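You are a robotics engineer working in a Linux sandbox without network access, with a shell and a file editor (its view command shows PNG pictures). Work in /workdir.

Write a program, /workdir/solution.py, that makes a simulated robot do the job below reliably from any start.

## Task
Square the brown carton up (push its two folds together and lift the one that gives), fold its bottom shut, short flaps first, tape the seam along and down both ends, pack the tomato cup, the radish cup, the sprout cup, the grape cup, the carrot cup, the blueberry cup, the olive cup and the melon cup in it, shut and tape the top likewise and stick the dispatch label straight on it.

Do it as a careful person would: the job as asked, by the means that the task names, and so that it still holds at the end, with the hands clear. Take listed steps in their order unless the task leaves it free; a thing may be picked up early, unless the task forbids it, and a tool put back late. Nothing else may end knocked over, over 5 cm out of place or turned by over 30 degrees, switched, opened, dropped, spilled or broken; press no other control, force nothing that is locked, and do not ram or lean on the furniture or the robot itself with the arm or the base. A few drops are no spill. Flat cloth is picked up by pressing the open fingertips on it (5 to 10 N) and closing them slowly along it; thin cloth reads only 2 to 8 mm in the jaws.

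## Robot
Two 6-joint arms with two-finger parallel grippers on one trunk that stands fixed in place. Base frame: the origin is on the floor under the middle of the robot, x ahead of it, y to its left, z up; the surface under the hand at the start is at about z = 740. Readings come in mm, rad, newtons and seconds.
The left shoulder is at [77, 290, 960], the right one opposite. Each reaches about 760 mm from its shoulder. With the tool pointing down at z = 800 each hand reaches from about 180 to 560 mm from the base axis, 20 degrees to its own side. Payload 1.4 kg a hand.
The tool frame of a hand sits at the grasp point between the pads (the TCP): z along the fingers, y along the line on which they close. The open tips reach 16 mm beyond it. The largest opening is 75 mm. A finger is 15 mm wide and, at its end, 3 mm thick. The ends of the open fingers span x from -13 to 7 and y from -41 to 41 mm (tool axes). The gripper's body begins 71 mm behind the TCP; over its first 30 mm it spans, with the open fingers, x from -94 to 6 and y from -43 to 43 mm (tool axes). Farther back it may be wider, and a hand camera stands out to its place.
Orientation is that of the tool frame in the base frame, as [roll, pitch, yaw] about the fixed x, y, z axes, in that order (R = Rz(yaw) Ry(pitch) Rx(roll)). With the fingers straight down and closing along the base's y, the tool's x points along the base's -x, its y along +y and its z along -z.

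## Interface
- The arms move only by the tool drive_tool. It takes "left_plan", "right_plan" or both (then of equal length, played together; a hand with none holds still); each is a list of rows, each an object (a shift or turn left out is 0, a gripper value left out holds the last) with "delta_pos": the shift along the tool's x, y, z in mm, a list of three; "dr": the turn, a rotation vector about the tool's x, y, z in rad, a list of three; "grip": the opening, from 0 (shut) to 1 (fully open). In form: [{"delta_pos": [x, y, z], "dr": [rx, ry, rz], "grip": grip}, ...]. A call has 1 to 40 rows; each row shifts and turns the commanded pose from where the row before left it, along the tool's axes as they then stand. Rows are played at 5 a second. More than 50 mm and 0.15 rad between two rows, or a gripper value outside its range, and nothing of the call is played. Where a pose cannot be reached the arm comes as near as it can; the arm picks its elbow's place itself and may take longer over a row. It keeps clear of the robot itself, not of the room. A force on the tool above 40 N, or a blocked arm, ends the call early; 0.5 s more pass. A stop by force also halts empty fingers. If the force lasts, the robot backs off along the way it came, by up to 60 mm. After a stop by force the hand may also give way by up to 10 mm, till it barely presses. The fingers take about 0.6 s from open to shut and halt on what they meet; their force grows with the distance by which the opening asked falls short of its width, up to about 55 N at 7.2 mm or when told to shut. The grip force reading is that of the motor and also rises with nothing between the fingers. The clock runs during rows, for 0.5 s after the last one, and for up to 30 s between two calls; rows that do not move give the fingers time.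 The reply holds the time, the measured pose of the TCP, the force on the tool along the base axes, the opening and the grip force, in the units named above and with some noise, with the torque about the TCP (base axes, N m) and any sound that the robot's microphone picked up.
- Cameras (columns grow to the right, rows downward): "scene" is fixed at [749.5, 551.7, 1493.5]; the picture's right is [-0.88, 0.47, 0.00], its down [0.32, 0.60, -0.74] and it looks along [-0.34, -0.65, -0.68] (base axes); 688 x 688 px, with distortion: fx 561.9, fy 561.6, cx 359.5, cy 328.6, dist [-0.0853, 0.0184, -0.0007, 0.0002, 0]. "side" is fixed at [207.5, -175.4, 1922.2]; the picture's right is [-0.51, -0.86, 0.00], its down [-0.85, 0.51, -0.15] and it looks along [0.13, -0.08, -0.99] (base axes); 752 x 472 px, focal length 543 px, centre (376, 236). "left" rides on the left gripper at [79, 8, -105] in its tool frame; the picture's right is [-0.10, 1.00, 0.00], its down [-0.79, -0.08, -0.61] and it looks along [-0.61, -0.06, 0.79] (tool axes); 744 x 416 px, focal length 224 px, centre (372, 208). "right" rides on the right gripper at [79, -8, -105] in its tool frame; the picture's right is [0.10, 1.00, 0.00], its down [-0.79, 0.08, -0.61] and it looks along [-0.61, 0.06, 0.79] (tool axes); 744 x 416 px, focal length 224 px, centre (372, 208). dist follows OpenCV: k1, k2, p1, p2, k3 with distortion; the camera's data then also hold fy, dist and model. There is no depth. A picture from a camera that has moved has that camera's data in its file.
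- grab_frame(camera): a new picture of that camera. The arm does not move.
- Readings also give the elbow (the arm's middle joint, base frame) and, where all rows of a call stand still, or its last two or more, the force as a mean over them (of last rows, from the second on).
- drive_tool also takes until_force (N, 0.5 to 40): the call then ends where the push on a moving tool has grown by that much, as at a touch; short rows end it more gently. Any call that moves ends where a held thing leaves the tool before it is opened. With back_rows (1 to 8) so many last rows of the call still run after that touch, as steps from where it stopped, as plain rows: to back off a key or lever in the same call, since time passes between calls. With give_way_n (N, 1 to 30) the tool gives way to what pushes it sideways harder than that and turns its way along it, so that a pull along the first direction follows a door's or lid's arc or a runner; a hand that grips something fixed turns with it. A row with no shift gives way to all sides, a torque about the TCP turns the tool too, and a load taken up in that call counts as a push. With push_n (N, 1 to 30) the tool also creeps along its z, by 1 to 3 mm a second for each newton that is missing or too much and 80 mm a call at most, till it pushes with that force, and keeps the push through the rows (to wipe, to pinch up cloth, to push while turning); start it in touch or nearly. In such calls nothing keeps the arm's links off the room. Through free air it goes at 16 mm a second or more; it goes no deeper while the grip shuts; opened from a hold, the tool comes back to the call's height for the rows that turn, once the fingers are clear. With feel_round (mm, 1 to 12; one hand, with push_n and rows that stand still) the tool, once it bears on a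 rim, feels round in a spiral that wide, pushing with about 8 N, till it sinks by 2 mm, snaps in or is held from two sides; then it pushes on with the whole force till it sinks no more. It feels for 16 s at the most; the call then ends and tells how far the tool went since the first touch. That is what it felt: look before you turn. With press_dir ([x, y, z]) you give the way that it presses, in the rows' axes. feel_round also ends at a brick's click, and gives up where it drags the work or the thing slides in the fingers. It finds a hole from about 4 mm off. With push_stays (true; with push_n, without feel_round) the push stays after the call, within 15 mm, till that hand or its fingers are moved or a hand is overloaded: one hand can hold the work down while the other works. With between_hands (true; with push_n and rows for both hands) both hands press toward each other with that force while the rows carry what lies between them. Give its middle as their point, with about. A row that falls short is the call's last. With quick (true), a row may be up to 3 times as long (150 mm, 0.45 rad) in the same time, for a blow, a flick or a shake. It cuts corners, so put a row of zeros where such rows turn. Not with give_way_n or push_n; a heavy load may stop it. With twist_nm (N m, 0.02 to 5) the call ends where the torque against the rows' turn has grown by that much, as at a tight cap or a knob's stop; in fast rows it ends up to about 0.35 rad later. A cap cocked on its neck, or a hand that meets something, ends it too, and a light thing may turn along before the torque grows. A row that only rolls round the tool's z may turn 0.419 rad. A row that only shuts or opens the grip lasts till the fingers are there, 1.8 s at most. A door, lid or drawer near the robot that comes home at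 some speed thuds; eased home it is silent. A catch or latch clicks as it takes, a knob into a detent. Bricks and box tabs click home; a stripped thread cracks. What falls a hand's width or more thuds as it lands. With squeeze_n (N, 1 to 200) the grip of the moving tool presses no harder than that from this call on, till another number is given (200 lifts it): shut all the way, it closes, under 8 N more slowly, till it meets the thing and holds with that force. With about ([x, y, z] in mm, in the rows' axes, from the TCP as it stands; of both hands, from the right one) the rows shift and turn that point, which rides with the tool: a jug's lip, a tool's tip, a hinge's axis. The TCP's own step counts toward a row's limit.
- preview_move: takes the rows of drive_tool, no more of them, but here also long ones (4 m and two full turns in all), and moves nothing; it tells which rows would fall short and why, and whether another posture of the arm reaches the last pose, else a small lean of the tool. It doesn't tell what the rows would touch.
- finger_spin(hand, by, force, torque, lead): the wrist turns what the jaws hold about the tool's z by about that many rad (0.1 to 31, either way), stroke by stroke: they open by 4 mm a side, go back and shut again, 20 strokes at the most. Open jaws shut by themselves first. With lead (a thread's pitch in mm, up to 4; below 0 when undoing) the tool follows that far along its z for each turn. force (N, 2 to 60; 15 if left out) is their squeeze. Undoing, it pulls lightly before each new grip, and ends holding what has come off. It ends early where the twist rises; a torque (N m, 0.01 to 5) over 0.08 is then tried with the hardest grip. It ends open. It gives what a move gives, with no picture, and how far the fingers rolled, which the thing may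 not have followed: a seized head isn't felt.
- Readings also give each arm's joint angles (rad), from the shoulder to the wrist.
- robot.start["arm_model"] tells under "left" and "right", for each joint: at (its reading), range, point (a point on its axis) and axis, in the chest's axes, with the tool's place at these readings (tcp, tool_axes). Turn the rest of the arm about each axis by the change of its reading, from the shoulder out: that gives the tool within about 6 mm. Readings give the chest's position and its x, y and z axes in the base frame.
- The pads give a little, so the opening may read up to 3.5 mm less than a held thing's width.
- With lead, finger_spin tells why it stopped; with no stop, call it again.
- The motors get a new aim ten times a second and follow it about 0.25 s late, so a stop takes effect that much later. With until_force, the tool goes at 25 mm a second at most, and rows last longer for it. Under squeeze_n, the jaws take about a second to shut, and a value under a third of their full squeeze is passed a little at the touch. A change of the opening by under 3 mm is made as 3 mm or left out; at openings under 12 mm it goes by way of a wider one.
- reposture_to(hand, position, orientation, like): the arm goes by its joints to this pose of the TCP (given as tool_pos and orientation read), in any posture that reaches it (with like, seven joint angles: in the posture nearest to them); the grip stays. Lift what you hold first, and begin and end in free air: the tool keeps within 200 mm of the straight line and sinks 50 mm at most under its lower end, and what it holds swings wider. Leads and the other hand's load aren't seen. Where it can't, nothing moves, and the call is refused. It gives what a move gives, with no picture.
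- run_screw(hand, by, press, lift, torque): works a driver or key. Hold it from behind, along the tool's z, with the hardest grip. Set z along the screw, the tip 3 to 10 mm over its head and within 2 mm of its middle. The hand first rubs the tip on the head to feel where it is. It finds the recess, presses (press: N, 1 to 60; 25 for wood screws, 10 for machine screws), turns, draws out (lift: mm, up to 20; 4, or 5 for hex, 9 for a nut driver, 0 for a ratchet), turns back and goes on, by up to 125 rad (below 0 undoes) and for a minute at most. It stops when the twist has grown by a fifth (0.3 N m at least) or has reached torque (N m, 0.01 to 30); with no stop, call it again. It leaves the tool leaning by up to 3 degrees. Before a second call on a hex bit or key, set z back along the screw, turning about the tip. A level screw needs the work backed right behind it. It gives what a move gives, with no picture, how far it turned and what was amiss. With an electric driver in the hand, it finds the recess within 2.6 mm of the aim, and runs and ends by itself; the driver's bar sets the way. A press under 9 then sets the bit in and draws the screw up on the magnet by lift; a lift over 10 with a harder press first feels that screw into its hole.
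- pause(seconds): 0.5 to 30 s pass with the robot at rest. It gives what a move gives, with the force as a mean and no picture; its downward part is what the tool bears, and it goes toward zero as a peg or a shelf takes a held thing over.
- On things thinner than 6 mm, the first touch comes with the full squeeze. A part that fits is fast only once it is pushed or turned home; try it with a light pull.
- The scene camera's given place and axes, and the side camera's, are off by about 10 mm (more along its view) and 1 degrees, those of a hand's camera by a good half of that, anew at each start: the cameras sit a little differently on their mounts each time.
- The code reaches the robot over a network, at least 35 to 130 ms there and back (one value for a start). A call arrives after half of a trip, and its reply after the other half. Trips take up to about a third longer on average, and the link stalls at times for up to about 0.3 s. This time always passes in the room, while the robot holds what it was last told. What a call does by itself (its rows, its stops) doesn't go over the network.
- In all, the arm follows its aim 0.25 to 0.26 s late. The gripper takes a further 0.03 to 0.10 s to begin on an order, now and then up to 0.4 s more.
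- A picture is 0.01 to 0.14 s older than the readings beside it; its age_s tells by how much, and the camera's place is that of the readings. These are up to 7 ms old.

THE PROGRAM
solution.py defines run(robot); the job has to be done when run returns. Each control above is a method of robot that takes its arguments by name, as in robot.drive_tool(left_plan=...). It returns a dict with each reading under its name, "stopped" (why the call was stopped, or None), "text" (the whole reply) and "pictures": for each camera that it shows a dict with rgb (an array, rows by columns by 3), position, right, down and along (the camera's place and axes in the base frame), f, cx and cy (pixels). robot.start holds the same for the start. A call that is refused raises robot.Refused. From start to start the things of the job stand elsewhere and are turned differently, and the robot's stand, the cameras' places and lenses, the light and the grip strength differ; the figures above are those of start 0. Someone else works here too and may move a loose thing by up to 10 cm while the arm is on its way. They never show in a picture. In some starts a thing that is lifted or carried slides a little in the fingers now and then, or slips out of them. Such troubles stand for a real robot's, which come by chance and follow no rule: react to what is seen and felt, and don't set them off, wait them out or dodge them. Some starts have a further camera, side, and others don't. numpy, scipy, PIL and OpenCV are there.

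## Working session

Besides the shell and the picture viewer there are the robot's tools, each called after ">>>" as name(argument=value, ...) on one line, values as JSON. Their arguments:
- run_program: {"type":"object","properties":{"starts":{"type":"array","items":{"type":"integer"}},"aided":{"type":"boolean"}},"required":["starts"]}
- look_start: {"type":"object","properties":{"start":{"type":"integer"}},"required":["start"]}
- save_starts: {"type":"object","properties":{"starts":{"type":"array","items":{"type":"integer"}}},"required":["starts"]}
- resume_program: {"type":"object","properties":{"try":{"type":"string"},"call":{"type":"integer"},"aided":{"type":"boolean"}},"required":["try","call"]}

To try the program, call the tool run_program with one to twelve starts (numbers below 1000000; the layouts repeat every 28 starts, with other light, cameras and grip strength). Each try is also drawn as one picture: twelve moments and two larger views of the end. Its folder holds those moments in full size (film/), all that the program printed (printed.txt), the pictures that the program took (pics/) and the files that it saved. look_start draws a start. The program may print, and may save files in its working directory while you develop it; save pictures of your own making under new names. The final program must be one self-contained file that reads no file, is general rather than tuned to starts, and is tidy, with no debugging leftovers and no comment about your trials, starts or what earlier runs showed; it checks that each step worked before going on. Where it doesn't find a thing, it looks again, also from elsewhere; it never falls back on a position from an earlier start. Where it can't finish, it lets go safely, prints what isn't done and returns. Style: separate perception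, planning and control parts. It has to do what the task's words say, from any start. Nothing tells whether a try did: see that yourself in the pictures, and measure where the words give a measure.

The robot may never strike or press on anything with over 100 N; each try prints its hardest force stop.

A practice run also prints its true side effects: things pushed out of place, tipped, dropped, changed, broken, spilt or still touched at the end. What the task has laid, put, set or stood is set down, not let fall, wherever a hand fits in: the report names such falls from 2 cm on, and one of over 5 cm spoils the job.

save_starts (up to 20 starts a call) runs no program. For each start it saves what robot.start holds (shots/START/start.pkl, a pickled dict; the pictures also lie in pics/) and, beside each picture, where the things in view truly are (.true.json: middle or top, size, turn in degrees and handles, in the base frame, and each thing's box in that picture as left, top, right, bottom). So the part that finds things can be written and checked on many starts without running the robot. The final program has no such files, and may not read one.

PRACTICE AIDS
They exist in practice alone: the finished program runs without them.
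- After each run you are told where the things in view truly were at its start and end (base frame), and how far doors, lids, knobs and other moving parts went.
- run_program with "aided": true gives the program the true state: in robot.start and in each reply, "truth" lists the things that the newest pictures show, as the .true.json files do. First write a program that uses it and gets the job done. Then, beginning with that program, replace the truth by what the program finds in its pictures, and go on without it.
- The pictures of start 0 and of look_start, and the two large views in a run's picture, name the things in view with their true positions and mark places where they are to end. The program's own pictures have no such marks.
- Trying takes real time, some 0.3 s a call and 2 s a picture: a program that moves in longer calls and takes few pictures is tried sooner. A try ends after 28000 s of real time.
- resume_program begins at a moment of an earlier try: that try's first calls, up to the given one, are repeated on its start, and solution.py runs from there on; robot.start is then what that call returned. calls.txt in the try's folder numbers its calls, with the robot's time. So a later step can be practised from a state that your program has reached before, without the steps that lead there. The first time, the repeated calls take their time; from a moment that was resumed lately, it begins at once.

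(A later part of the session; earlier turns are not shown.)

View /workdir/tmp/m.png

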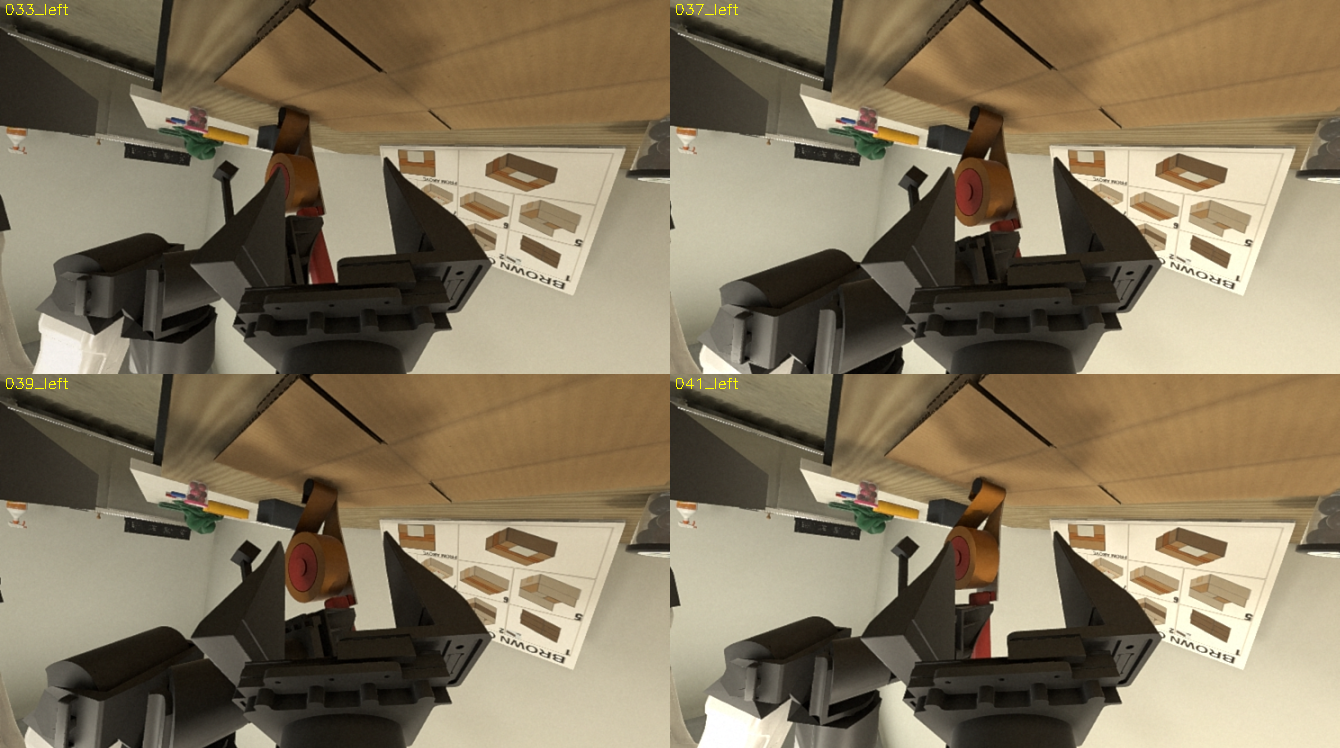

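```bash
cd /workdir; ls; cat dev/kin.py
```

```text
__pycache__
dev
mk.sh
mont.py
pics
runs
shots
solution.py
start0
tmp
import math
import numpy as np
import cv2
from scipy.spatial.transform import Rotation

# ---------------------------------------------------------------- geometry

X, Y, Z = np.eye(3)
HANDS = ("left", "right")


def vec(*values):
    return np.array(values, float)


def unit(v):
    v = np.asarray(v, float)
    return v / max(float(np.linalg.norm(v)), 1e-12)


def norm(v):
    return float(np.linalg.norm(v))


def cross(a, b):
    return np.array([a[1] * b[2] - a[2] * b[1], a[2] * b[0] - a[0] * b[2], a[0] * b[1] - a[1] * b[0]])


def rot(rotvec):
    return cv2.Rodrigues(np.asarray(rotvec, float))[0]


def turn(axis, degrees):
    return rot(unit(axis) * math.radians(degrees))


def rotvec_of(R):
    return Rotation.from_matrix(R).as_rotvec()


def pose(R=None, p=(0, 0, 0)):
    T = np.eye(4)
    if R is not None:
        T[:3, :3] = R
    T[:3, 3] = p
    return T


def inv(T):
    return pose(T[:3, :3].T, -T[:3, :3].T @ T[:3, 3])


def apply(T, points):
    return np.asarray(points, float) @ T[:3, :3].T + T[:3, 3]


def shifted(T, d):
    return pose(T[:3, :3], T[:3, 3] + np.asarray(d, float))


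def about(point, axis, degrees):
    """The rigid motion that turns about a line."""
    R = turn(axis, degrees)
    point = np.asarray(point, float)
    return pose(R, point - R @ point)


def axes_zx(z, x):
    z = unit(z)
    x = unit(np.asarray(x, float) - z * np.dot(x, z))
    return np.column_stack([x, cross(z, x), z])


def axes_zy(z, y):
    z = unit(z)
    y = unit(np.asarray(y, float) - z * np.dot(y, z))
    return np.column_stack([cross(y, z), y, z])


def heading(degrees):
    return vec(math.cos(math.radians(degrees)), math.sin(math.radians(degrees)), 0)


def bearing(v):
    return math.degrees(math.atan2(v[1], v[0]))


def wrap(degrees, period=360.0):
    return (degrees + period / 2) % period - period / 2


def blend(A, B, s):
    return pose(A[:3, :3] @ rot(rotvec_of(A[:3, :3].T @ B[:3, :3]) * s), A[:3, 3] * (1 - s) + B[:3, 3] * s)


def gap(A, B):
    """Distance (mm) and angle (rad) between two poses."""
    c = (np.trace(A[:3, :3].T @ B[:3, :3]) - 1) / 2
    return norm(A[:3, 3] - B[:3, 3]), math.acos(max(-1.0, min(1.0, c)))


# -------------------------------------------------------------- kinematics

class Kinematics:
    """Forward and closed-form inverse kinematics of one arm, from the robot's arm model."""

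    USED = [0, 1, 3, 4, 5, 6]

    def __init__(self, start, hand):
        model = start["arm_model"][hand]
        chest = pose(np.array(start["chest axes"], float).T, start["chest position"])
        self.q0 = np.array(model["at"], float)[self.USED]
        self.low, self.high = np.array(model["range"], float)[self.USED].T
        self.points = apply(chest, np.array(model["point"], float)[self.USED])
        self.axes = np.array([unit(chest[:3, :3] @ a) for a in np.array(model["axis"], float)[self.USED]])
        tool = np.array(model["tool_axes"], float)
        self.tool0 = chest @ pose(axes_zx(tool[2], tool[0]), model["tcp"])
        pts, ax = self.points, self.axes
        self.wrist0 = pts[5] + ax[5] * np.dot(pts[4] - pts[5], ax[5])
        self.wrist_in_tool = apply(inv(self.tool0), self.wrist0)
        self.base = pts[0]
        self.side0 = ax[1]
        self.out0 = cross(self.side0, Z)
        flat = lambda p: vec(np.dot(p - self.base, self.out0), p[2])
        self.shoulder2 = flat(pts[1])
        links = [flat(pts[2]) - flat(pts[1]), flat(pts[3]) - flat(pts[2]), flat(self.wrist0) - flat(pts[3])]
        self.length = [norm(v) for v in links]
        self.pitch0 = [-math.atan2(v[1], v[0]) for v in links]

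    def chain(self, q):
        """The motion of each link from the model's posture."""
        T, out = np.eye(4), []
        for k in range(6):
            R = rot(self.axes[k] * (q[k] - self.q0[k]))
            T = T @ pose(R, self.points[k] - R @ self.points[k])
            out.append(T)
        return out

    def forward(self, q):
        return self.chain(q)[-1] @ self.tool0

    def skeleton(self, q):
        """Shoulder, elbow, wrist pitch joint and wrist centre, and the tool's pose."""
        c = self.chain(q)
        pts = [apply(c[0], self.points[1]), apply(c[1], self.points[2]), apply(c[2], self.points[3]),
               apply(c[3], self.wrist0)]
        return np.array(pts), c[-1] @ self.tool0

    def inverse(self, T):
        """Joint angles for a tool pose (limits unchecked), or None where the arm is too short."""
        w = apply(T, self.wrist_in_tool) - self.base
        azimuth = math.atan2(w[1], w[0])
        out = vec(math.cos(azimuth), math.sin(azimuth), 0)
        side = cross(Z, out)
        q = self.q0.copy()
        swing = math.radians(wrap(math.degrees(azimuth) - bearing(self.out0)))
        q[0] += swing * np.sign(self.axes[0][2])
        q[0] = (q[0] + math.pi - 0.2) % (2 * math.pi) - math.pi + 0.2
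        z = T[:3, 2]
        pitch = -math.atan2(z[2], np.dot(z, out))
        if pitch < -1.9:
            pitch += 2 * math.pi
        r = math.hypot(w[0], w[1]) - self.length[2] * math.cos(pitch) - self.shoulder2[0]
        h = w[2] + self.base[2] + self.length[2] * math.sin(pitch) - self.shoulder2[1]
        a, b, d = self.length[0], self.length[1], math.hypot(r, h)
        if d >= a + b or d <= abs(a - b):
            return None
        line = -math.atan2(h, r)
        upper = line - math.acos((a * a + d * d - b * b) / (2 * a * d))
        fore = line + math.acos((b * b + d * d - a * a) / (2 * b * d))
        q[1] += upper - self.pitch0[0]
        q[2] += fore - self.pitch0[1] - (upper - self.pitch0[0])
        q[3] += pitch - self.pitch0[2] - (fore - self.pitch0[1])
        rest = (rot(Z * swing) @ rot(self.side0 * (pitch - self.pitch0[2]))).T @ T[:3, :3]
        yaw_axis, z0 = self.axes[4], self.tool0[:3, 2]
        yaw = math.atan2(np.dot(cross(z0, rest[:, 2]), yaw_axis), np.dot(z0, rest[:, 2]))
        q[4] += yaw
        x0, x = self.tool0[:3, 0], rot(-yaw_axis * yaw) @ rest[:, 0]
        q[5] += math.atan2(np.dot(cross(x0, x), self.axes[5]), np.dot(x0, x))
        q[5] = (q[5] + math.pi) % (2 * math.pi) - math.pi
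        return q

    def margin(self, q):
        """How far (rad) the posture is from its nearest joint limit; below 0 beyond one."""
        if q is None:
            return -9.0
        return float(min((q - self.low).min(), (self.high - q).min()))

    def slack(self, T):
        return self.margin(self.inverse(T))

    def jacobian(self, q, point):
        """Rows: the motion (mm) of a point of the hand and its turn, for a turn of each joint."""
        J = np.zeros((6, 6))
        for k, T in enumerate(self.chain(q)):
            axis = T[:3, :3] @ self.axes[k]
            J[:3, k], J[3:, k] = cross(axis, point - apply(T, self.points[k])), axis
        return J

    STIFFNESS = np.array([250.0, 320.0, 280.0, 13.5, 13.5, 12.0])

    def loaded(self, T, force, point=None, torque=(0, 0, 0)):
        """The pose to command so that the soft arm, standing at T, exerts this force (N) at the point."""
        q = self.inverse(T)
        if q is None:
            return T
        J = self.jacobian(q, T[:3, 3] if point is None else point)
        tau = J[:3].T @ np.asarray(force, float) / 1000 + J[3:].T @ np.asarray(torque, float)
        return self.forward(q + tau / self.STIFFNESS) @ inv(self.forward(q)) @ T
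```

```bash
cd /workdir; cat dev/ctl.py; cat dev/e2.py; cat dev/e5.py; cat dev/e6.py; cat mk.sh; cat mont.py; cat dev/cam.py
```

```text
# ----------------------------------------------------------------- control

MODEL = {'arm_model': {'left': {'at': [0.54681, 0.28187, 0.0, 1.52646, 1.32959, 1.56364, 0.54262], 'range': [[-2.58309, 3.01942], [-1.53589, 2.05949], [0.0, 0.0], [0.03491, 3.05433], [-1.53589, 1.53589], [0.03491, 3.10669], [-2.05949, 2.05949]], 'point': [[60.0, 300.0, -40.9], [77.1, 289.6, 0.0], [77.1, 289.6, 0.0], [139.8, 251.4, 253.6], [355.3, 120.2, 254.2], [389.3, 99.6, 180.4], [355.5, 119.8, 144.9]], 'axis': [[0.0, 0.0, -1.0], [0.5199, 0.8542, 0.0], [0.0, 0.0, 0.0], [0.5199, 0.8542, 0.0], [0.5199, 0.8542, 0.0], [0.8542, -0.5199, 0.0037], [0.0006, 0.008, 1.0]], 'slides': [False, False, False, False, False, False, False], 'tcp': [311.4, 119.0, 14.0], 'tool_axes': [[-1.0, 0.0043, 0.0005], [0.0042, 1.0, -0.008], [-0.0006, -0.008, -1.0]]}, 'right': {'at': [0.31608, 0.28152, 0.0, 1.52699, 1.32837, 1.57464, 0.31137], 'range': [[-2.58309, 3.01942], [-1.53589, 2.05949], [0.0, 0.0], [0.03491, 3.05433], [-1.53589, 1.53589], [0.03491, 3.10669], [-2.05949, 2.05949]], 'point': [[60.0, -300.0, -40.9], [79.0, -293.8, 0.0], [79.0, -293.8, 0.0], [148.7, -271.0, 253.6], [388.4, -192.6, 254.3], [426.3, -180.2, 180.4], [389.0, -192.6, 145.0]], 'axis': [[0.0, 0.0, 1.0], [-0.3108, 0.9505, 0.0], [0.0, 0.0, 0.0], [-0.3108, 0.9505, 0.0], [-0.3108, 0.9505, 0.0], [-0.9505, -0.3108, -0.0047], [0.0057, -0.0022, -1.0]], 'slides': [False, False, False, False, False, False, False], 'tcp': [345.7, -193.1, 13.7], 'tool_axes': [[-1.0, -0.0048, -0.0057], [-0.0047, 1.0, -0.0022], [0.0057, -0.0022, -1.0]]}}, 'chest axes': [[1.0, 0.0, 0.0], [0.0, 1.0, 0.0], [0.0, 0.0, 1.0]], 'chest position':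 [0.0, 0.0, 960.0]}


class Rig:
    def __init__(self, robot, model=None):
        self.robot = robot
        self.state = robot.start
        base = robot.start if "arm_model" in robot.start else MODEL
        self.kin = {h: Kinematics(base, h) for h in HANDS}
        self.aim = {h: self.read(h) for h in HANDS}
        self.truth = {}
        self.note(robot.start)
        self.verbose = True

    def note(self, r):
        for t in r.get("truth", []) or []:
            self.truth[t["name"]] = t

    def read(self, hand):
        R = Rotation.from_euler("xyz", self.state[hand + "_orientation"]).as_matrix()
        return pose(R, self.state[hand + "_tool_pos"])

    def joints(self, hand):
        return np.array(self.state[hand + "_joint angles"], float)[Kinematics.USED]

    def force(self, hand):
        return np.array(self.state[hand + "_ft_force"], float)

    def opening(self, hand):
        return self.state[hand + "_opening"]

    def play(self, paths, tag="", **options):
        """paths: hand -> list of (pose, grip or None), one a row."""
        n = max(len(p) for p in paths.values())
        paths = {h: list(p) + [(p[-1][0], None)] * (n - len(p)) for h, p in paths.items()}
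        for h, p in paths.items():
            s = min(self.kin[h].slack(T) for T, g in p)
            if s < 0.0:
                print("   !! slack", h, tag, round(s, 2), [round(self.kin[h].slack(T), 2) for T, g in p])
        for first in range(0, n, 40):
            plans = {}
            for h, path in paths.items():
                rows = []
                for T, grip in path[first:first + 40]:
                    step = inv(self.aim[h]) @ T
                    row = {"delta_pos": step[:3, 3].tolist(), "dr": rotvec_of(step[:3, :3]).tolist()}
                    if grip is not None:
                        row["grip"] = float(grip)
                    rows.append(row)
                    self.aim[h] = T
                plans[h + "_plan"] = rows
            self.state = self.robot.drive_tool(**plans, **options)
            self.note(self.state)
            with open("log.txt", "a") as f:
                f.write(repr({"tag": tag, "aim": {h: self.aim[h].tolist() for h in HANDS}, "s": {k: v for k, v in self.state.items() if k not in ("pictures", "text")}}) + "\n")
            if self.verbose:
                self.report(paths, tag)
            if self.state["stopped"] or any(k in options for k in ("push_n", "give_way_n")):
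                for h in paths:
                    self.aim[h] = self.read(h)
            if self.state["stopped"]:
                return self.state["stopped"]
        return None

    def report(self, hands, tag):
        s = "%5.1f %-10s" % (self.state["t"], tag)
        for h in hands:
            T, A = self.read(h), self.aim[h]
            s += " %s p%s e%s a%.1f F%s o%.1f" % (h[0].upper(), np.round(T[:3, 3]).astype(int), np.round(T[:3, 3] - A[:3, 3], 1),
                                         math.degrees(gap(T, A)[1]), np.round(self.force(h)).astype(int), self.opening(h))
        extra = [l for l in self.state["text"].split("\n") if not l.startswith(("t:", "left_", "right_", "stops so", "stopped in", "chest", "left joints", "right joints", "truth"))]
        print(s, (self.state["stopped"] or "")[:90], " | ".join(extra)[:200])

    def line(self, start, poses, step=30.0, swing=0.12, grip=None):
        out, A = [], start
        for B in poses:
            d, a = gap(A, B)
            n = max(1, math.ceil(d / step - 1e-6), math.ceil(a / swing - 1e-6))
            out += [(blend(A, B, (i + 1) / n), grip) for i in range(n)]
            A = B
        return out

    def move(self, hand, *poses, step=30.0, swing=0.12, grip=None, tag="", **options):
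        return self.play({hand: self.line(self.aim[hand], poses, step, swing, grip)}, tag, **options)

    def both(self, lefts, rights, step=30.0, swing=0.12, grips=(None, None), tag="", **options):
        paths = {h: [] for h in HANDS}
        A = [self.aim[h] for h in HANDS]
        for B in zip(lefts, rights):
            n = max(len(self.line(a, [b], step, swing)) for a, b in zip(A, B))
            for h, a, b, g in zip(HANDS, A, B, grips):
                paths[h] += [(blend(a, b, (i + 1) / n), g) for i in range(n)]
            A = B
        return self.play(paths, tag, **options)

    def jpath(self, hand, T, grip=None):
        K = self.kin[hand]
        qa, qb = K.inverse(self.aim[hand]), K.inverse(T)
        if qa is None:
            qa = self.joints(hand)
        fine = [K.forward(qa + (qb - qa) * s) for s in np.linspace(0, 1, 101)[1:-1]] + [T]
        out, last, prev = [], self.aim[hand], self.aim[hand]
        for P in fine:
            d, a = gap(last, P)
            if d > 42 or a > 0.135:
                out.append((prev, grip))
                last = prev
            prev = P
        return out + [(T, grip)]

    def jmove(self, hand, T, grip=None, tag=""):
        return self.play({hand: self.jpath(hand, T, grip)}, tag)

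    def grip(self, hand, value, rows=1, **options):
        return self.play({hand: [(self.aim[hand], value)] * rows}, "grip", **options)

    def snap(self, camera):
        r = self.robot.grab_frame(camera=camera)
        self.note(r)
        return r["pictures"][camera]

    def show(self, *keys):
        for n, t in self.truth.items():
            if any(k in n for k in keys):
                print("      ", n.replace("brown ", ""), {k: v for k, v in t.items() if k in ("centre", "top", "yaw", "tilt", "now", "handles")})


CAM = {"left": pose(axes_zx([-0.61, -0.06, 0.79], [-0.10, 1.0, 0.0]), [79, 8, -105]),
       "right": pose(axes_zx([-0.61, 0.06, 0.79], [0.10, 1.0, 0.0]), [79, -8, -105])}


def view_pose(rig, hand, target, direction, distance, low=790):
    """Dev only: a reachable pose whose camera sees the target along about that direction."""
    best = None
    d = unit(direction)
    for u in (0, -0.5, 0.5, -0.9, 0.9):
        for v in (-0.45, -0.25, -0.6):
            ray = unit([u, v, 1])
            R0 = Rotation.align_vectors([d], [ray])[0].as_matrix()
            for roll in range(0, 360, 10):
                T = pose(turn(d, roll) @ R0, np.asarray(target) - d * distance) @ inv(CAM[hand])
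                pts = apply(T, [[0, 41, 16], [0, -41, 16], [-94, 43, -71], [-94, -43, -71], [90, 0, -105]])
                if pts[:, 2].min() < low:
                    continue
                s = min(rig.kin[hand].slack(T), 0.3) - 0.15 * abs(u) - 0.1 * abs(v + 0.45)
                if rig.kin[hand].slack(T) > 0.03 and (best is None or s > best[0]):
                    best = (s, T)


np.set_printoptions(precision=1, suppress=True, linewidth=220)


def carton_truth(g):
    """Dev only: frame of the front wall for a carton that lies on it."""
    t = g.truth["brown carton"]
    return vec(*t["centre"]), heading(t["yaw"]), heading(t["yaw"] + 90)


def angles(g, cams=("scene",)):
    g.truth = {k: v for k, v in g.truth.items() if "carton" not in k}
    for c in cams:
        g.snap(c)
    print("      ", " ".join("%s=%d" % ("".join(w[0] for w in n.split()[2:]) + n.split()[2][1], t["now"]) for n, t in g.truth.items() if "now" in t),
          {k: g.truth["brown carton"][k] for k in ("centre", "yaw", "tilt")} if "brown carton" in g.truth else "")


TIP = vec(-3, 0, 16)


def tool(tip, z, y=Y):
    R = axes_zy(z, y)
    return pose(R, tip - R @ TIP)


def push(g, hand, T, F):
    return g.kin[hand].loaded(T, F, apply(T, TIP))


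def tip(g, hand):
    return apply(g.read(hand), TIP)


def sd(a):
    return math.sin(math.radians(a))


def cd(a):
    return math.cos(math.radians(a))


ROLLER = vec(232, -41, 0)


def gun_at(p, d, beta):
    u = -(d * cd(beta) + Z * sd(beta))
    v = -d * sd(beta) + Z * cd(beta)
    R = np.column_stack([u, v, cross(u, v)])
    return pose(R, p - R @ ROLLER)


def gun_grasp(kind, gam, at, w=0):
    return pose(axes_zy(-Z * cd(gam) + X * sd(gam), Y if kind == "P" else -Y), [at, 0, w])


def gun_truth(g):
    t = g.truth["red tape gun"]
    return pose(turn(Z, t["yaw"]), t["handles"][0])


def gun_state(g, Q):
    G = g.read("right") @ inv(Q)
    r = apply(G, ROLLER)
    return "roller %s beta %.0f" % (np.round(r), math.degrees(math.atan2(-G[2, 0], G[2, 1])))
def run(robot):
    g=Rig(robot)
    c,ex,ey=vec(435,65,740),-Y,X
    A=c-125*ex; B=c+125*ex; C=B+170*ex
    t=lambda p,tilt: tool(p,ex*sd(tilt)-Z*cd(tilt))
    g.verbose=False
    g.both([t(A-ex*10+Z*150,5)],[t(C+ex*12+Z*150,-5)],grips=(0,0))
    g.both([t(A-ex*10+Z*15,5),t(A-ex*10+Z*0,5)],[t(C+ex*12+Z*15,-5),t(C+ex*12+Z*0,-5)])
    g.both([push(g,'left',t(A-ex*3,8),ex*5)],[push(g,'right',t(C+ex*3,-8),-ex*5)],step=5)
    for F,z in ((15,10),(26,15),(26,45)):
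        g.both([push(g,'left',t(A+ex*3,8),ex*F)],[push(g,'right',t(C-ex*5+Z*z,-8),-ex*F)],step=5,tag='F%d'%F)
    g.verbose=True
    angles(g)
    A0=A.copy()
    for th,sh,tl,F in ((30,0,8,12),(45,0,10,10),(60,40,20,9),(75,90,25,8),(90,140,35,7),(105,160,45,6)):
        A=A0+ex*sh; B=A+250*ex
        P=B+(170 if th<35 else 160)*(ex*cd(th)+Z*sd(th))
        g.both([push(g,'left',t(A+Z*(3 if th<50 else 12),tl),ex*F)],[push(g,'right',t(P,-15),-ex*F)],step=12,tag='th%d'%th)
        angles(g)
def run(robot):
    g=Rig(robot)
    G0=pose(turn(Z,10),[365,-374,769])
    P=gun_grasp('P',0,10,0); Q=gun_grasp('Q',0,40,0)
    g.jmove('right',shifted(G0@P,Z*120),grip=0.7)
    g.move('right',G0@P); g.snap('right')
    g.grip('right',0,2)
    g.move('right',shifted(G0@P,Z*40),step=10); g.snap('right'); g.show('gun')
    G1=pose(turn(Z,52),[310,-425,769])
    g.move('right',shifted(G1@P,Z*40),G1@P,step=15)
    g.grip('right',0.7,2); g.snap('right'); g.show('gun')
    g.move('right',shifted(G1@P,Z*110))
    G1=gun_truth(g)
    g.jmove('right',shifted(G1@Q,Z*110)); g.move('right',G1@Q); g.snap('right')
    g.grip('right',0,2)
    g.move('right',shifted(G1@Q,Z*150),step=15); g.snap('right'); g.show('gun')
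    d=Y
    g.jmove('right',gun_at(vec(435,-180,860),d,60)@Q)
    g.snap('right'); g.snap('scene'); g.snap('side'); g.show('gun')
def run(robot):
    g=Rig(robot)
    Q=gun_grasp('Q',0,40,0); d=Y
    T=view_pose(g,'left',vec(435,-130,770),[0.8,-1,-0.35],330,850)
    if T is not None: g.jmove('left',T)
    def to(y,z,b,step=10):
        g.move('right',gun_at(vec(435,y,z),d,b)@Q,step=step,swing=0.06,tag='%d %d %d'%(y,z,b)); print('        ',gun_state(g,Q),g.state['right_moment'])
    to(-180,800,60,20); to(-180,780,60); to(-180,770,60); to(-180,760,60)
    g.snap('left')
    to(-150,760,60); to(-120,760,60); g.snap('left'); g.show('brown carton')
    to(-80,760,60); g.snap('left')
    for b in (80,100,115,130,145):
        to(-80,760,b); g.snap('left')
    to(-80,850,120); g.snap('left'); g.snap('side'); g.snap('scene')
#!/bin/bash
# usage: mk.sh exp.py  -> solution.py = kin + ctl + exp
cd /workdir; cat dev/kin.py dev/ctl.py "$@" > solution.py; python3 -m py_compile solution.py
import sys,glob,cv2,numpy as np,os
# mont.py run pattern [cols] [scale] [first:last]
run=sys.argv[1]
if run=='last': run=sorted(glob.glob('runs/*'),key=os.path.getmtime)[-1]
elif not os.path.isdir(run): run=glob.glob(f'runs/{int(run):03d}_*')[0]
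pats=sys.argv[2].split(',')
fs=sorted(f for p in pats for f in glob.glob(f'{run}/pics/*{p}*.png') if not os.path.basename(f).startswith('000'))
cols=int(sys.argv[3]) if len(sys.argv)>3 else 2
sc=float(sys.argv[4]) if len(sys.argv)>4 else 1
if len(sys.argv)>5 and sys.argv[5]!=':':
    a,b=sys.argv[5].split(':'); fs=fs[int(a) if a else None:int(b) if b else None]
crop=[int(v) for v in sys.argv[6].split(',')] if len(sys.argv)>6 else None
ims=[]
for f in fs:
    im=cv2.imread(f)
    if crop: im=im[crop[1]:crop[3],crop[0]:crop[2]]
    im=cv2.resize(im,None,fx=sc,fy=sc,interpolation=cv2.INTER_AREA if sc<1 else cv2.INTER_CUBIC)
    cv2.putText(im,os.path.basename(f)[:-4],(4,14),0,0.5,(0,255,255),1); ims.append(im)
H=max(i.shape[0] for i in ims);W=max(i.shape[1] for i in ims)
rows=(len(ims)+cols-1)//cols
out=np.zeros((rows*H,cols*W,3),np.uint8)
for k,i in enumerate(ims): out[k//cols*H:k//cols*H+i.shape[0],k%cols*W:k%cols*W+i.shape[1]]=i
cv2.imwrite('tmp/m.png',out); print(run,len(ims),out.shape)
import json,cv2,numpy as np
def load(path):
    d=json.load(open(path[:-4]+'.json')); d['bgr']=cv2.imread(path)
    d['R']=np.array([d['right'],d['down'],d['along']]).T; d['p']=np.array(d['position'],float)
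    return d
def project(d,P):
    c=(np.asarray(P,float)-d['p'])@d['R']; x=c[...,0]/c[...,2]; y=c[...,1]/c[...,2]
    if 'dist' in d:
        k1,k2,p1,p2,k3=d['dist'][:5]; r=x*x+y*y; s=1+k1*r+k2*r*r+k3*r**3
        x,y=x*s+2*p1*x*y+p2*(r+2*x*x),y*s+p1*(r+2*y*y)+2*p2*x*y
    return np.stack([x*d['f']+d['cx'],y*d.get('fy',d['f'])+d['cy']],-1)
def rect(d,o,ex,ey,xr,yr,s=3):
    xs=np.arange(xr[0],xr[1],1/s); ys=np.arange(yr[1],yr[0],-1/s)
    P=np.asarray(o,float)+xs[None,:,None]*np.asarray(ex,float)+ys[:,None,None]*np.asarray(ey,float)
    uv=project(d,P).astype(np.float32)-0.5
    im=cv2.remap(d['bgr'],uv[...,0],uv[...,1],cv2.INTER_CUBIC)
    for x in range(int(np.ceil(xr[0]/20))*20,xr[1],20):
        u=int((x-xr[0])*s); im[::4,u]=(255,255,0); cv2.putText(im,str(x),(u+2,12),0,.4,(0,255,255),1)
    for y in range(int(np.ceil(yr[0]/20))*20,yr[1],20):
        v=min(int((yr[1]-y)*s),im.shape[0]-1); im[v,::4]=(255,255,0); cv2.putText(im,str(y),(2,v-2),0,.4,(0,255,255),1)
    return im
```

```bash
cd /workdir; ls runs; ls runs/015_start11/pics | tail -30; python3 mont.py 15 side,scene,left 2 1 -3:
```

```text
003_start0
004_start8
005_start11
006_start11
007_start11
008_start11
009_start11
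010_start11
011_start11
012_start11
013_start11
014_start11
015_start11
026_side.json
026_side.png
033_left.json
033_left.png
037_left.json
037_left.png
039_left.json
039_left.png
041_left.json
041_left.png
044_left.json
044_left.png
046_left.json
046_left.png
048_left.json
048_left.png
050_left.json
050_left.png
053_left.json
053_left.png
054_side.json
054_side.png
055_scene.json
055_scene.png
runs/015_start11 3 (1376, 1504, 3)
```

View /workdir/tmp/m.png

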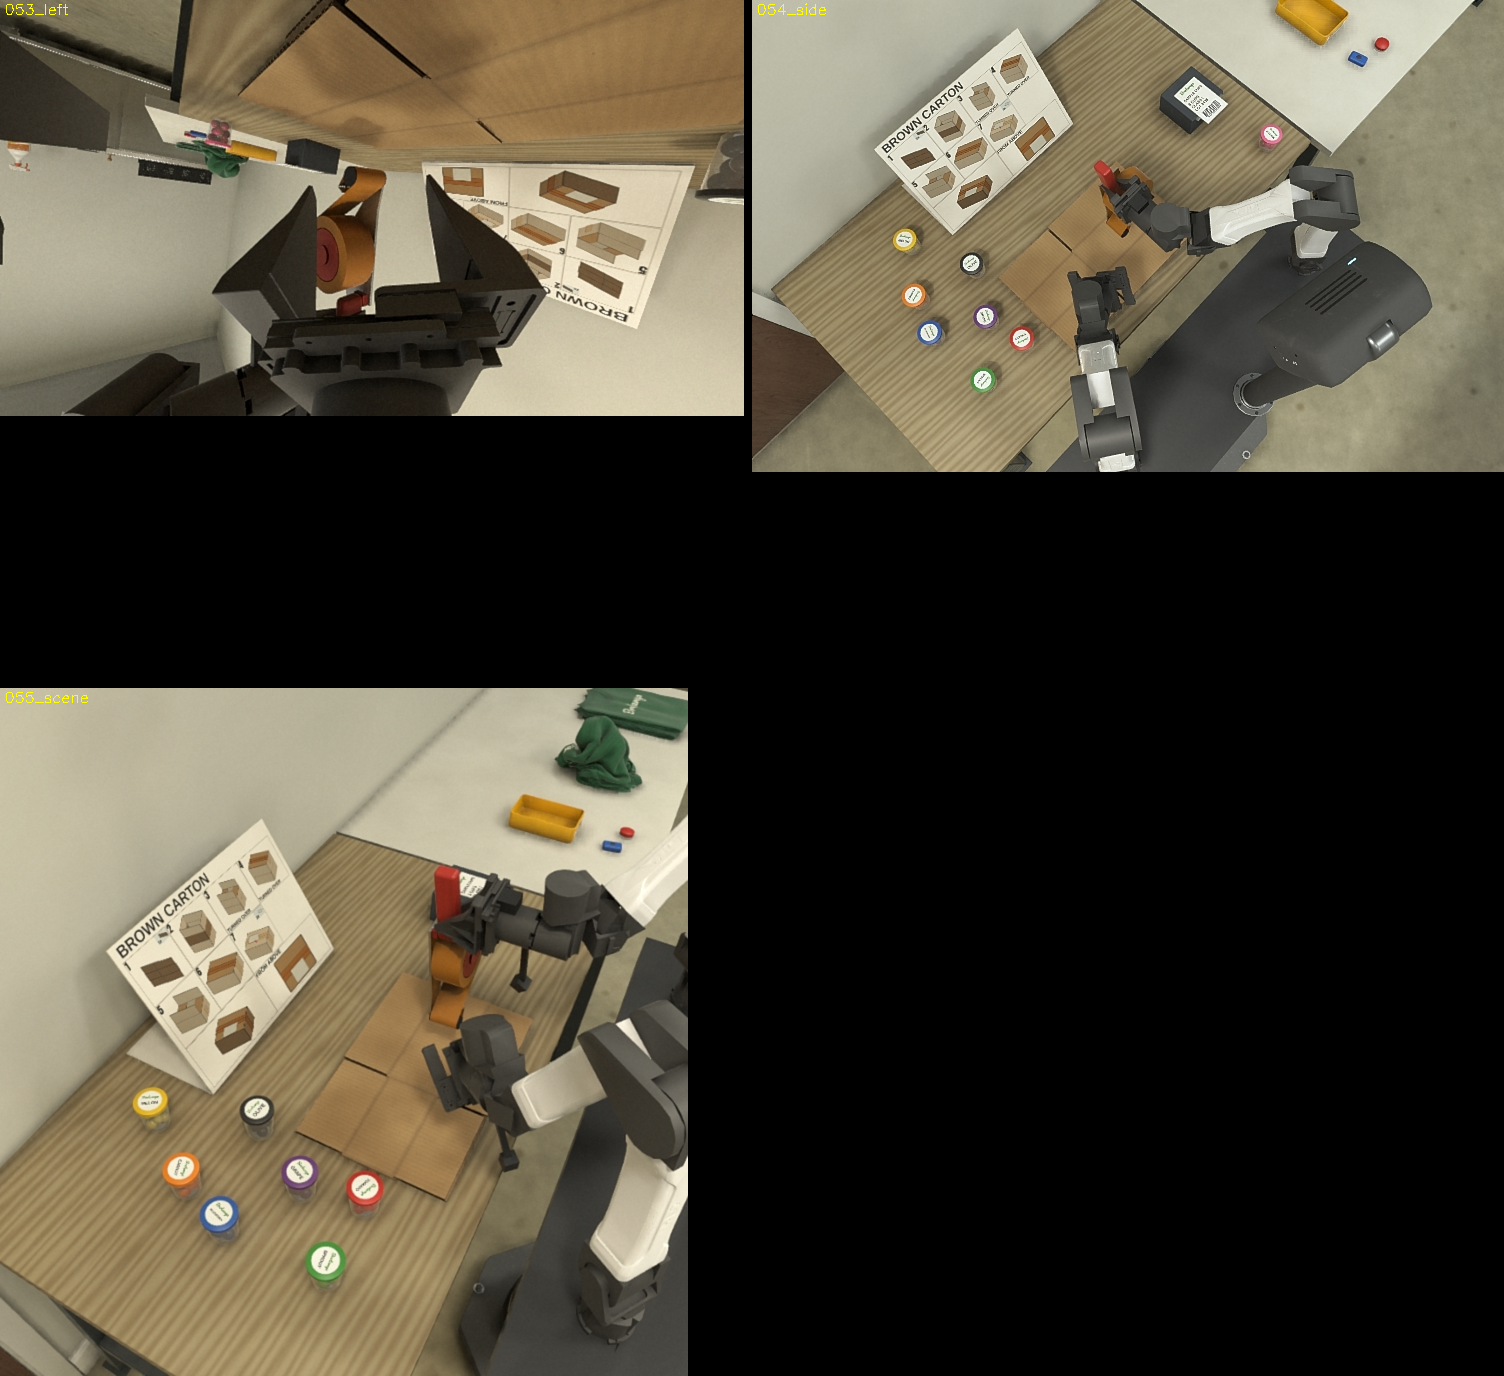

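```bash
cd /workdir; python3 mont.py 15 left 3 3 : 280,130,460,330; cat runs/015_start11/printed.txt | cut -c1-220
```

```text
runs/015_start11 9 (1800, 1620, 3)
 33.8            L p[326  26 874] e[ 0.6  1.8 -0.2] a0.4 F[2 0 2] o75.1  
 35.0 -180 800 60 R p[ 436 -122  990] e[ 1.1 -2.8  3.3] a0.4 F[0 0 0] o21.8  
         roller [ 437. -183.  803.] beta 60 [0.2, 0.01, 0.07]
 36.1 -180 780 60 R p[ 438 -123  969] e[ 3.  -3.8  2.6] a0.4 F[-1  1  0] o21.8  
         roller [ 438. -184.  783.] beta 60 [0.22, 0.02, 0.0]
 36.9 -180 770 60 R p[ 439 -123  960] e[ 4.  -3.5  3. ] a0.4 F[-1  0  0] o21.8  
         roller [ 439. -184.  773.] beta 60 [0.24, 0.01, 0.0]
 37.7 -180 760 60 R p[ 438 -124  951] e[ 3.1 -4.2  4.2] a0.6 F[-1  1 -1] o21.8  
         roller [ 439. -184.  764.] beta 60 [0.22, 0.06, 0.01]
 39.0 -150 760 60 R p[439 -92 953] e[ 4.3 -2.6  6.6] a1.2 F[-2 -4 -1] o21.8  
         roller [ 443. -151.  766.] beta 60 [0.33, -0.11, 0.06]
 40.2 -120 760 60 R p[441 -62 954] e[ 5.9 -2.4  7.5] a1.4 F[-2 -4 -2] o21.8  
         roller [ 445. -121.  767.] beta 60 [0.31, -0.12, 0.09]
       carton {'centre': [435.0, 65.0, 742.0], 'yaw': -90.0, 'tilt': 0}
       carton inside {'top': [393.0, 65.0, 829.0], 'yaw': -90.0}
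       carton back wall {'centre': [435.0, -105.0, 752.0], 'now': 178.0}
       carton back top flap {'centre': [526.0, -105.0, 752.0], 'handles': [[561.0, -105.0, 752.0]], 'now': 0.0}
       carton back bottom flap {'centre': [344.0, -105.0, 752.0], 'handles': [[309.0, -145.0, 752.0]], 'now': 0.0}
       carton front top flap {'centre': [526.0, 65.0, 742.0], 'handles': [[561.0, 65.0, 742.0]], 'now': 0.0}
       carton front bottom flap {'centre': [344.0, 65.0, 742.0], 'handles': [[309.0, 106.0, 742.0]], 'now': -0.0}
       carton left bottom flap {'centre': [348.0, 105.0, 749.0], 'handles': [[313.0, 78.0, 750.0]], 'now': 0.0}
       carton left wall {'centre': [435.0, 105.0, 749.0], 'now': 2.0}
 41.4 -80 760 60 R p[440 -50 954] e[  5.1 -30.9   7.4] a1.5 F[-1 -5 -2] o21.8  right hand out of reach, approached as far as the arm can: row 2 (row 2: the arm would meet the other arm; short by 8.0 mm and 0.0 rad)
         roller [ 444. -110.  767.] beta 60 [0.3, -0.14, 0.1]
 43.6 -80 760 80 R p[ 438 -119  968] e[  3.4 -32.1  11.9] a2.5 F[ 4  4 -4] o21.8  
         roller [ 446. -115.  772.] beta 79 [-0.01, -0.08, -0.05]
 45.7 -80 760 100 R p[ 441 -185  960] e[  5.8 -31.4  17.9] a3.8 F[1 0 4] o21.8  
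         roller [ 453. -107.  780.] beta 101 [0.12, -0.09, -0.11]
   !! slack right -80 760 115 -0.13 [0.09, 0.05, 0.0, -0.04, -0.09, -0.13]
 47.3 -80 760 115 R p[ 442 -208  950] e[ 6.7 -9.6 33.6] a6.8 F[ 2  0 -5] o21.8  right hand out of reach, approached as far as the arm can: row 4 (row 4: joint 4 at its end (1 is at the shoulder); short by 9.0 mm and 0.05
         roller [ 453. -106.  783.] beta 109 [0.29, -0.22, -0.03]
   !! slack right -80 760 130 -0.49 [-0.19, -0.26, -0.32, -0.38, -0.43, -0.49]
 48.2 -80 760 130 R p[ 442 -211  948] e[ 7.1 23.6 67.7] a20.1 F[-1  0  4] o21.8  right hand out of reach, approached as far as the arm can: row 1 (row 1: joint 4 at its end (1 is at the shoulder); short by 5.0 mm and 0.0
         roller [ 453. -107.  783.] beta 110 [0.26, -0.01, -0.03]
   !! slack right -80 760 145 -0.76 [-0.55, -0.6, -0.65, -0.69, -0.73, -0.76]
 49.4 -80 760 145 R p[ 443 -217  944] e[  7.9  43.8 107.8] a32.4 F[1 0 4] o21.8  right hand out of reach, approached as far as the arm can: row 2 (row 2: joint 4 at its end (1 is at the shoulder); short by 11.0 mm and 0.
         roller [ 451. -105.  783.] beta 113 [0.24, 0.03, -0.04]
   !! slack right -80 850 120 -0.72 [-0.72, -0.68, -0.63, -0.57, -0.51, -0.44, -0.36, -0.28, -0.2, -0.11, -0.02, 0.07, 0.15, 0.18, 0.2, 0.22, 0.24]
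 53.6 -80 850 120 R p[ 439  -86 1035] e[  4.2 125.5  39.1] a34.6 F[-4 -4 -5] o21.8  
         roller [436. -61. 840.] beta 85 [0.26, -0.11, 0.04]
```

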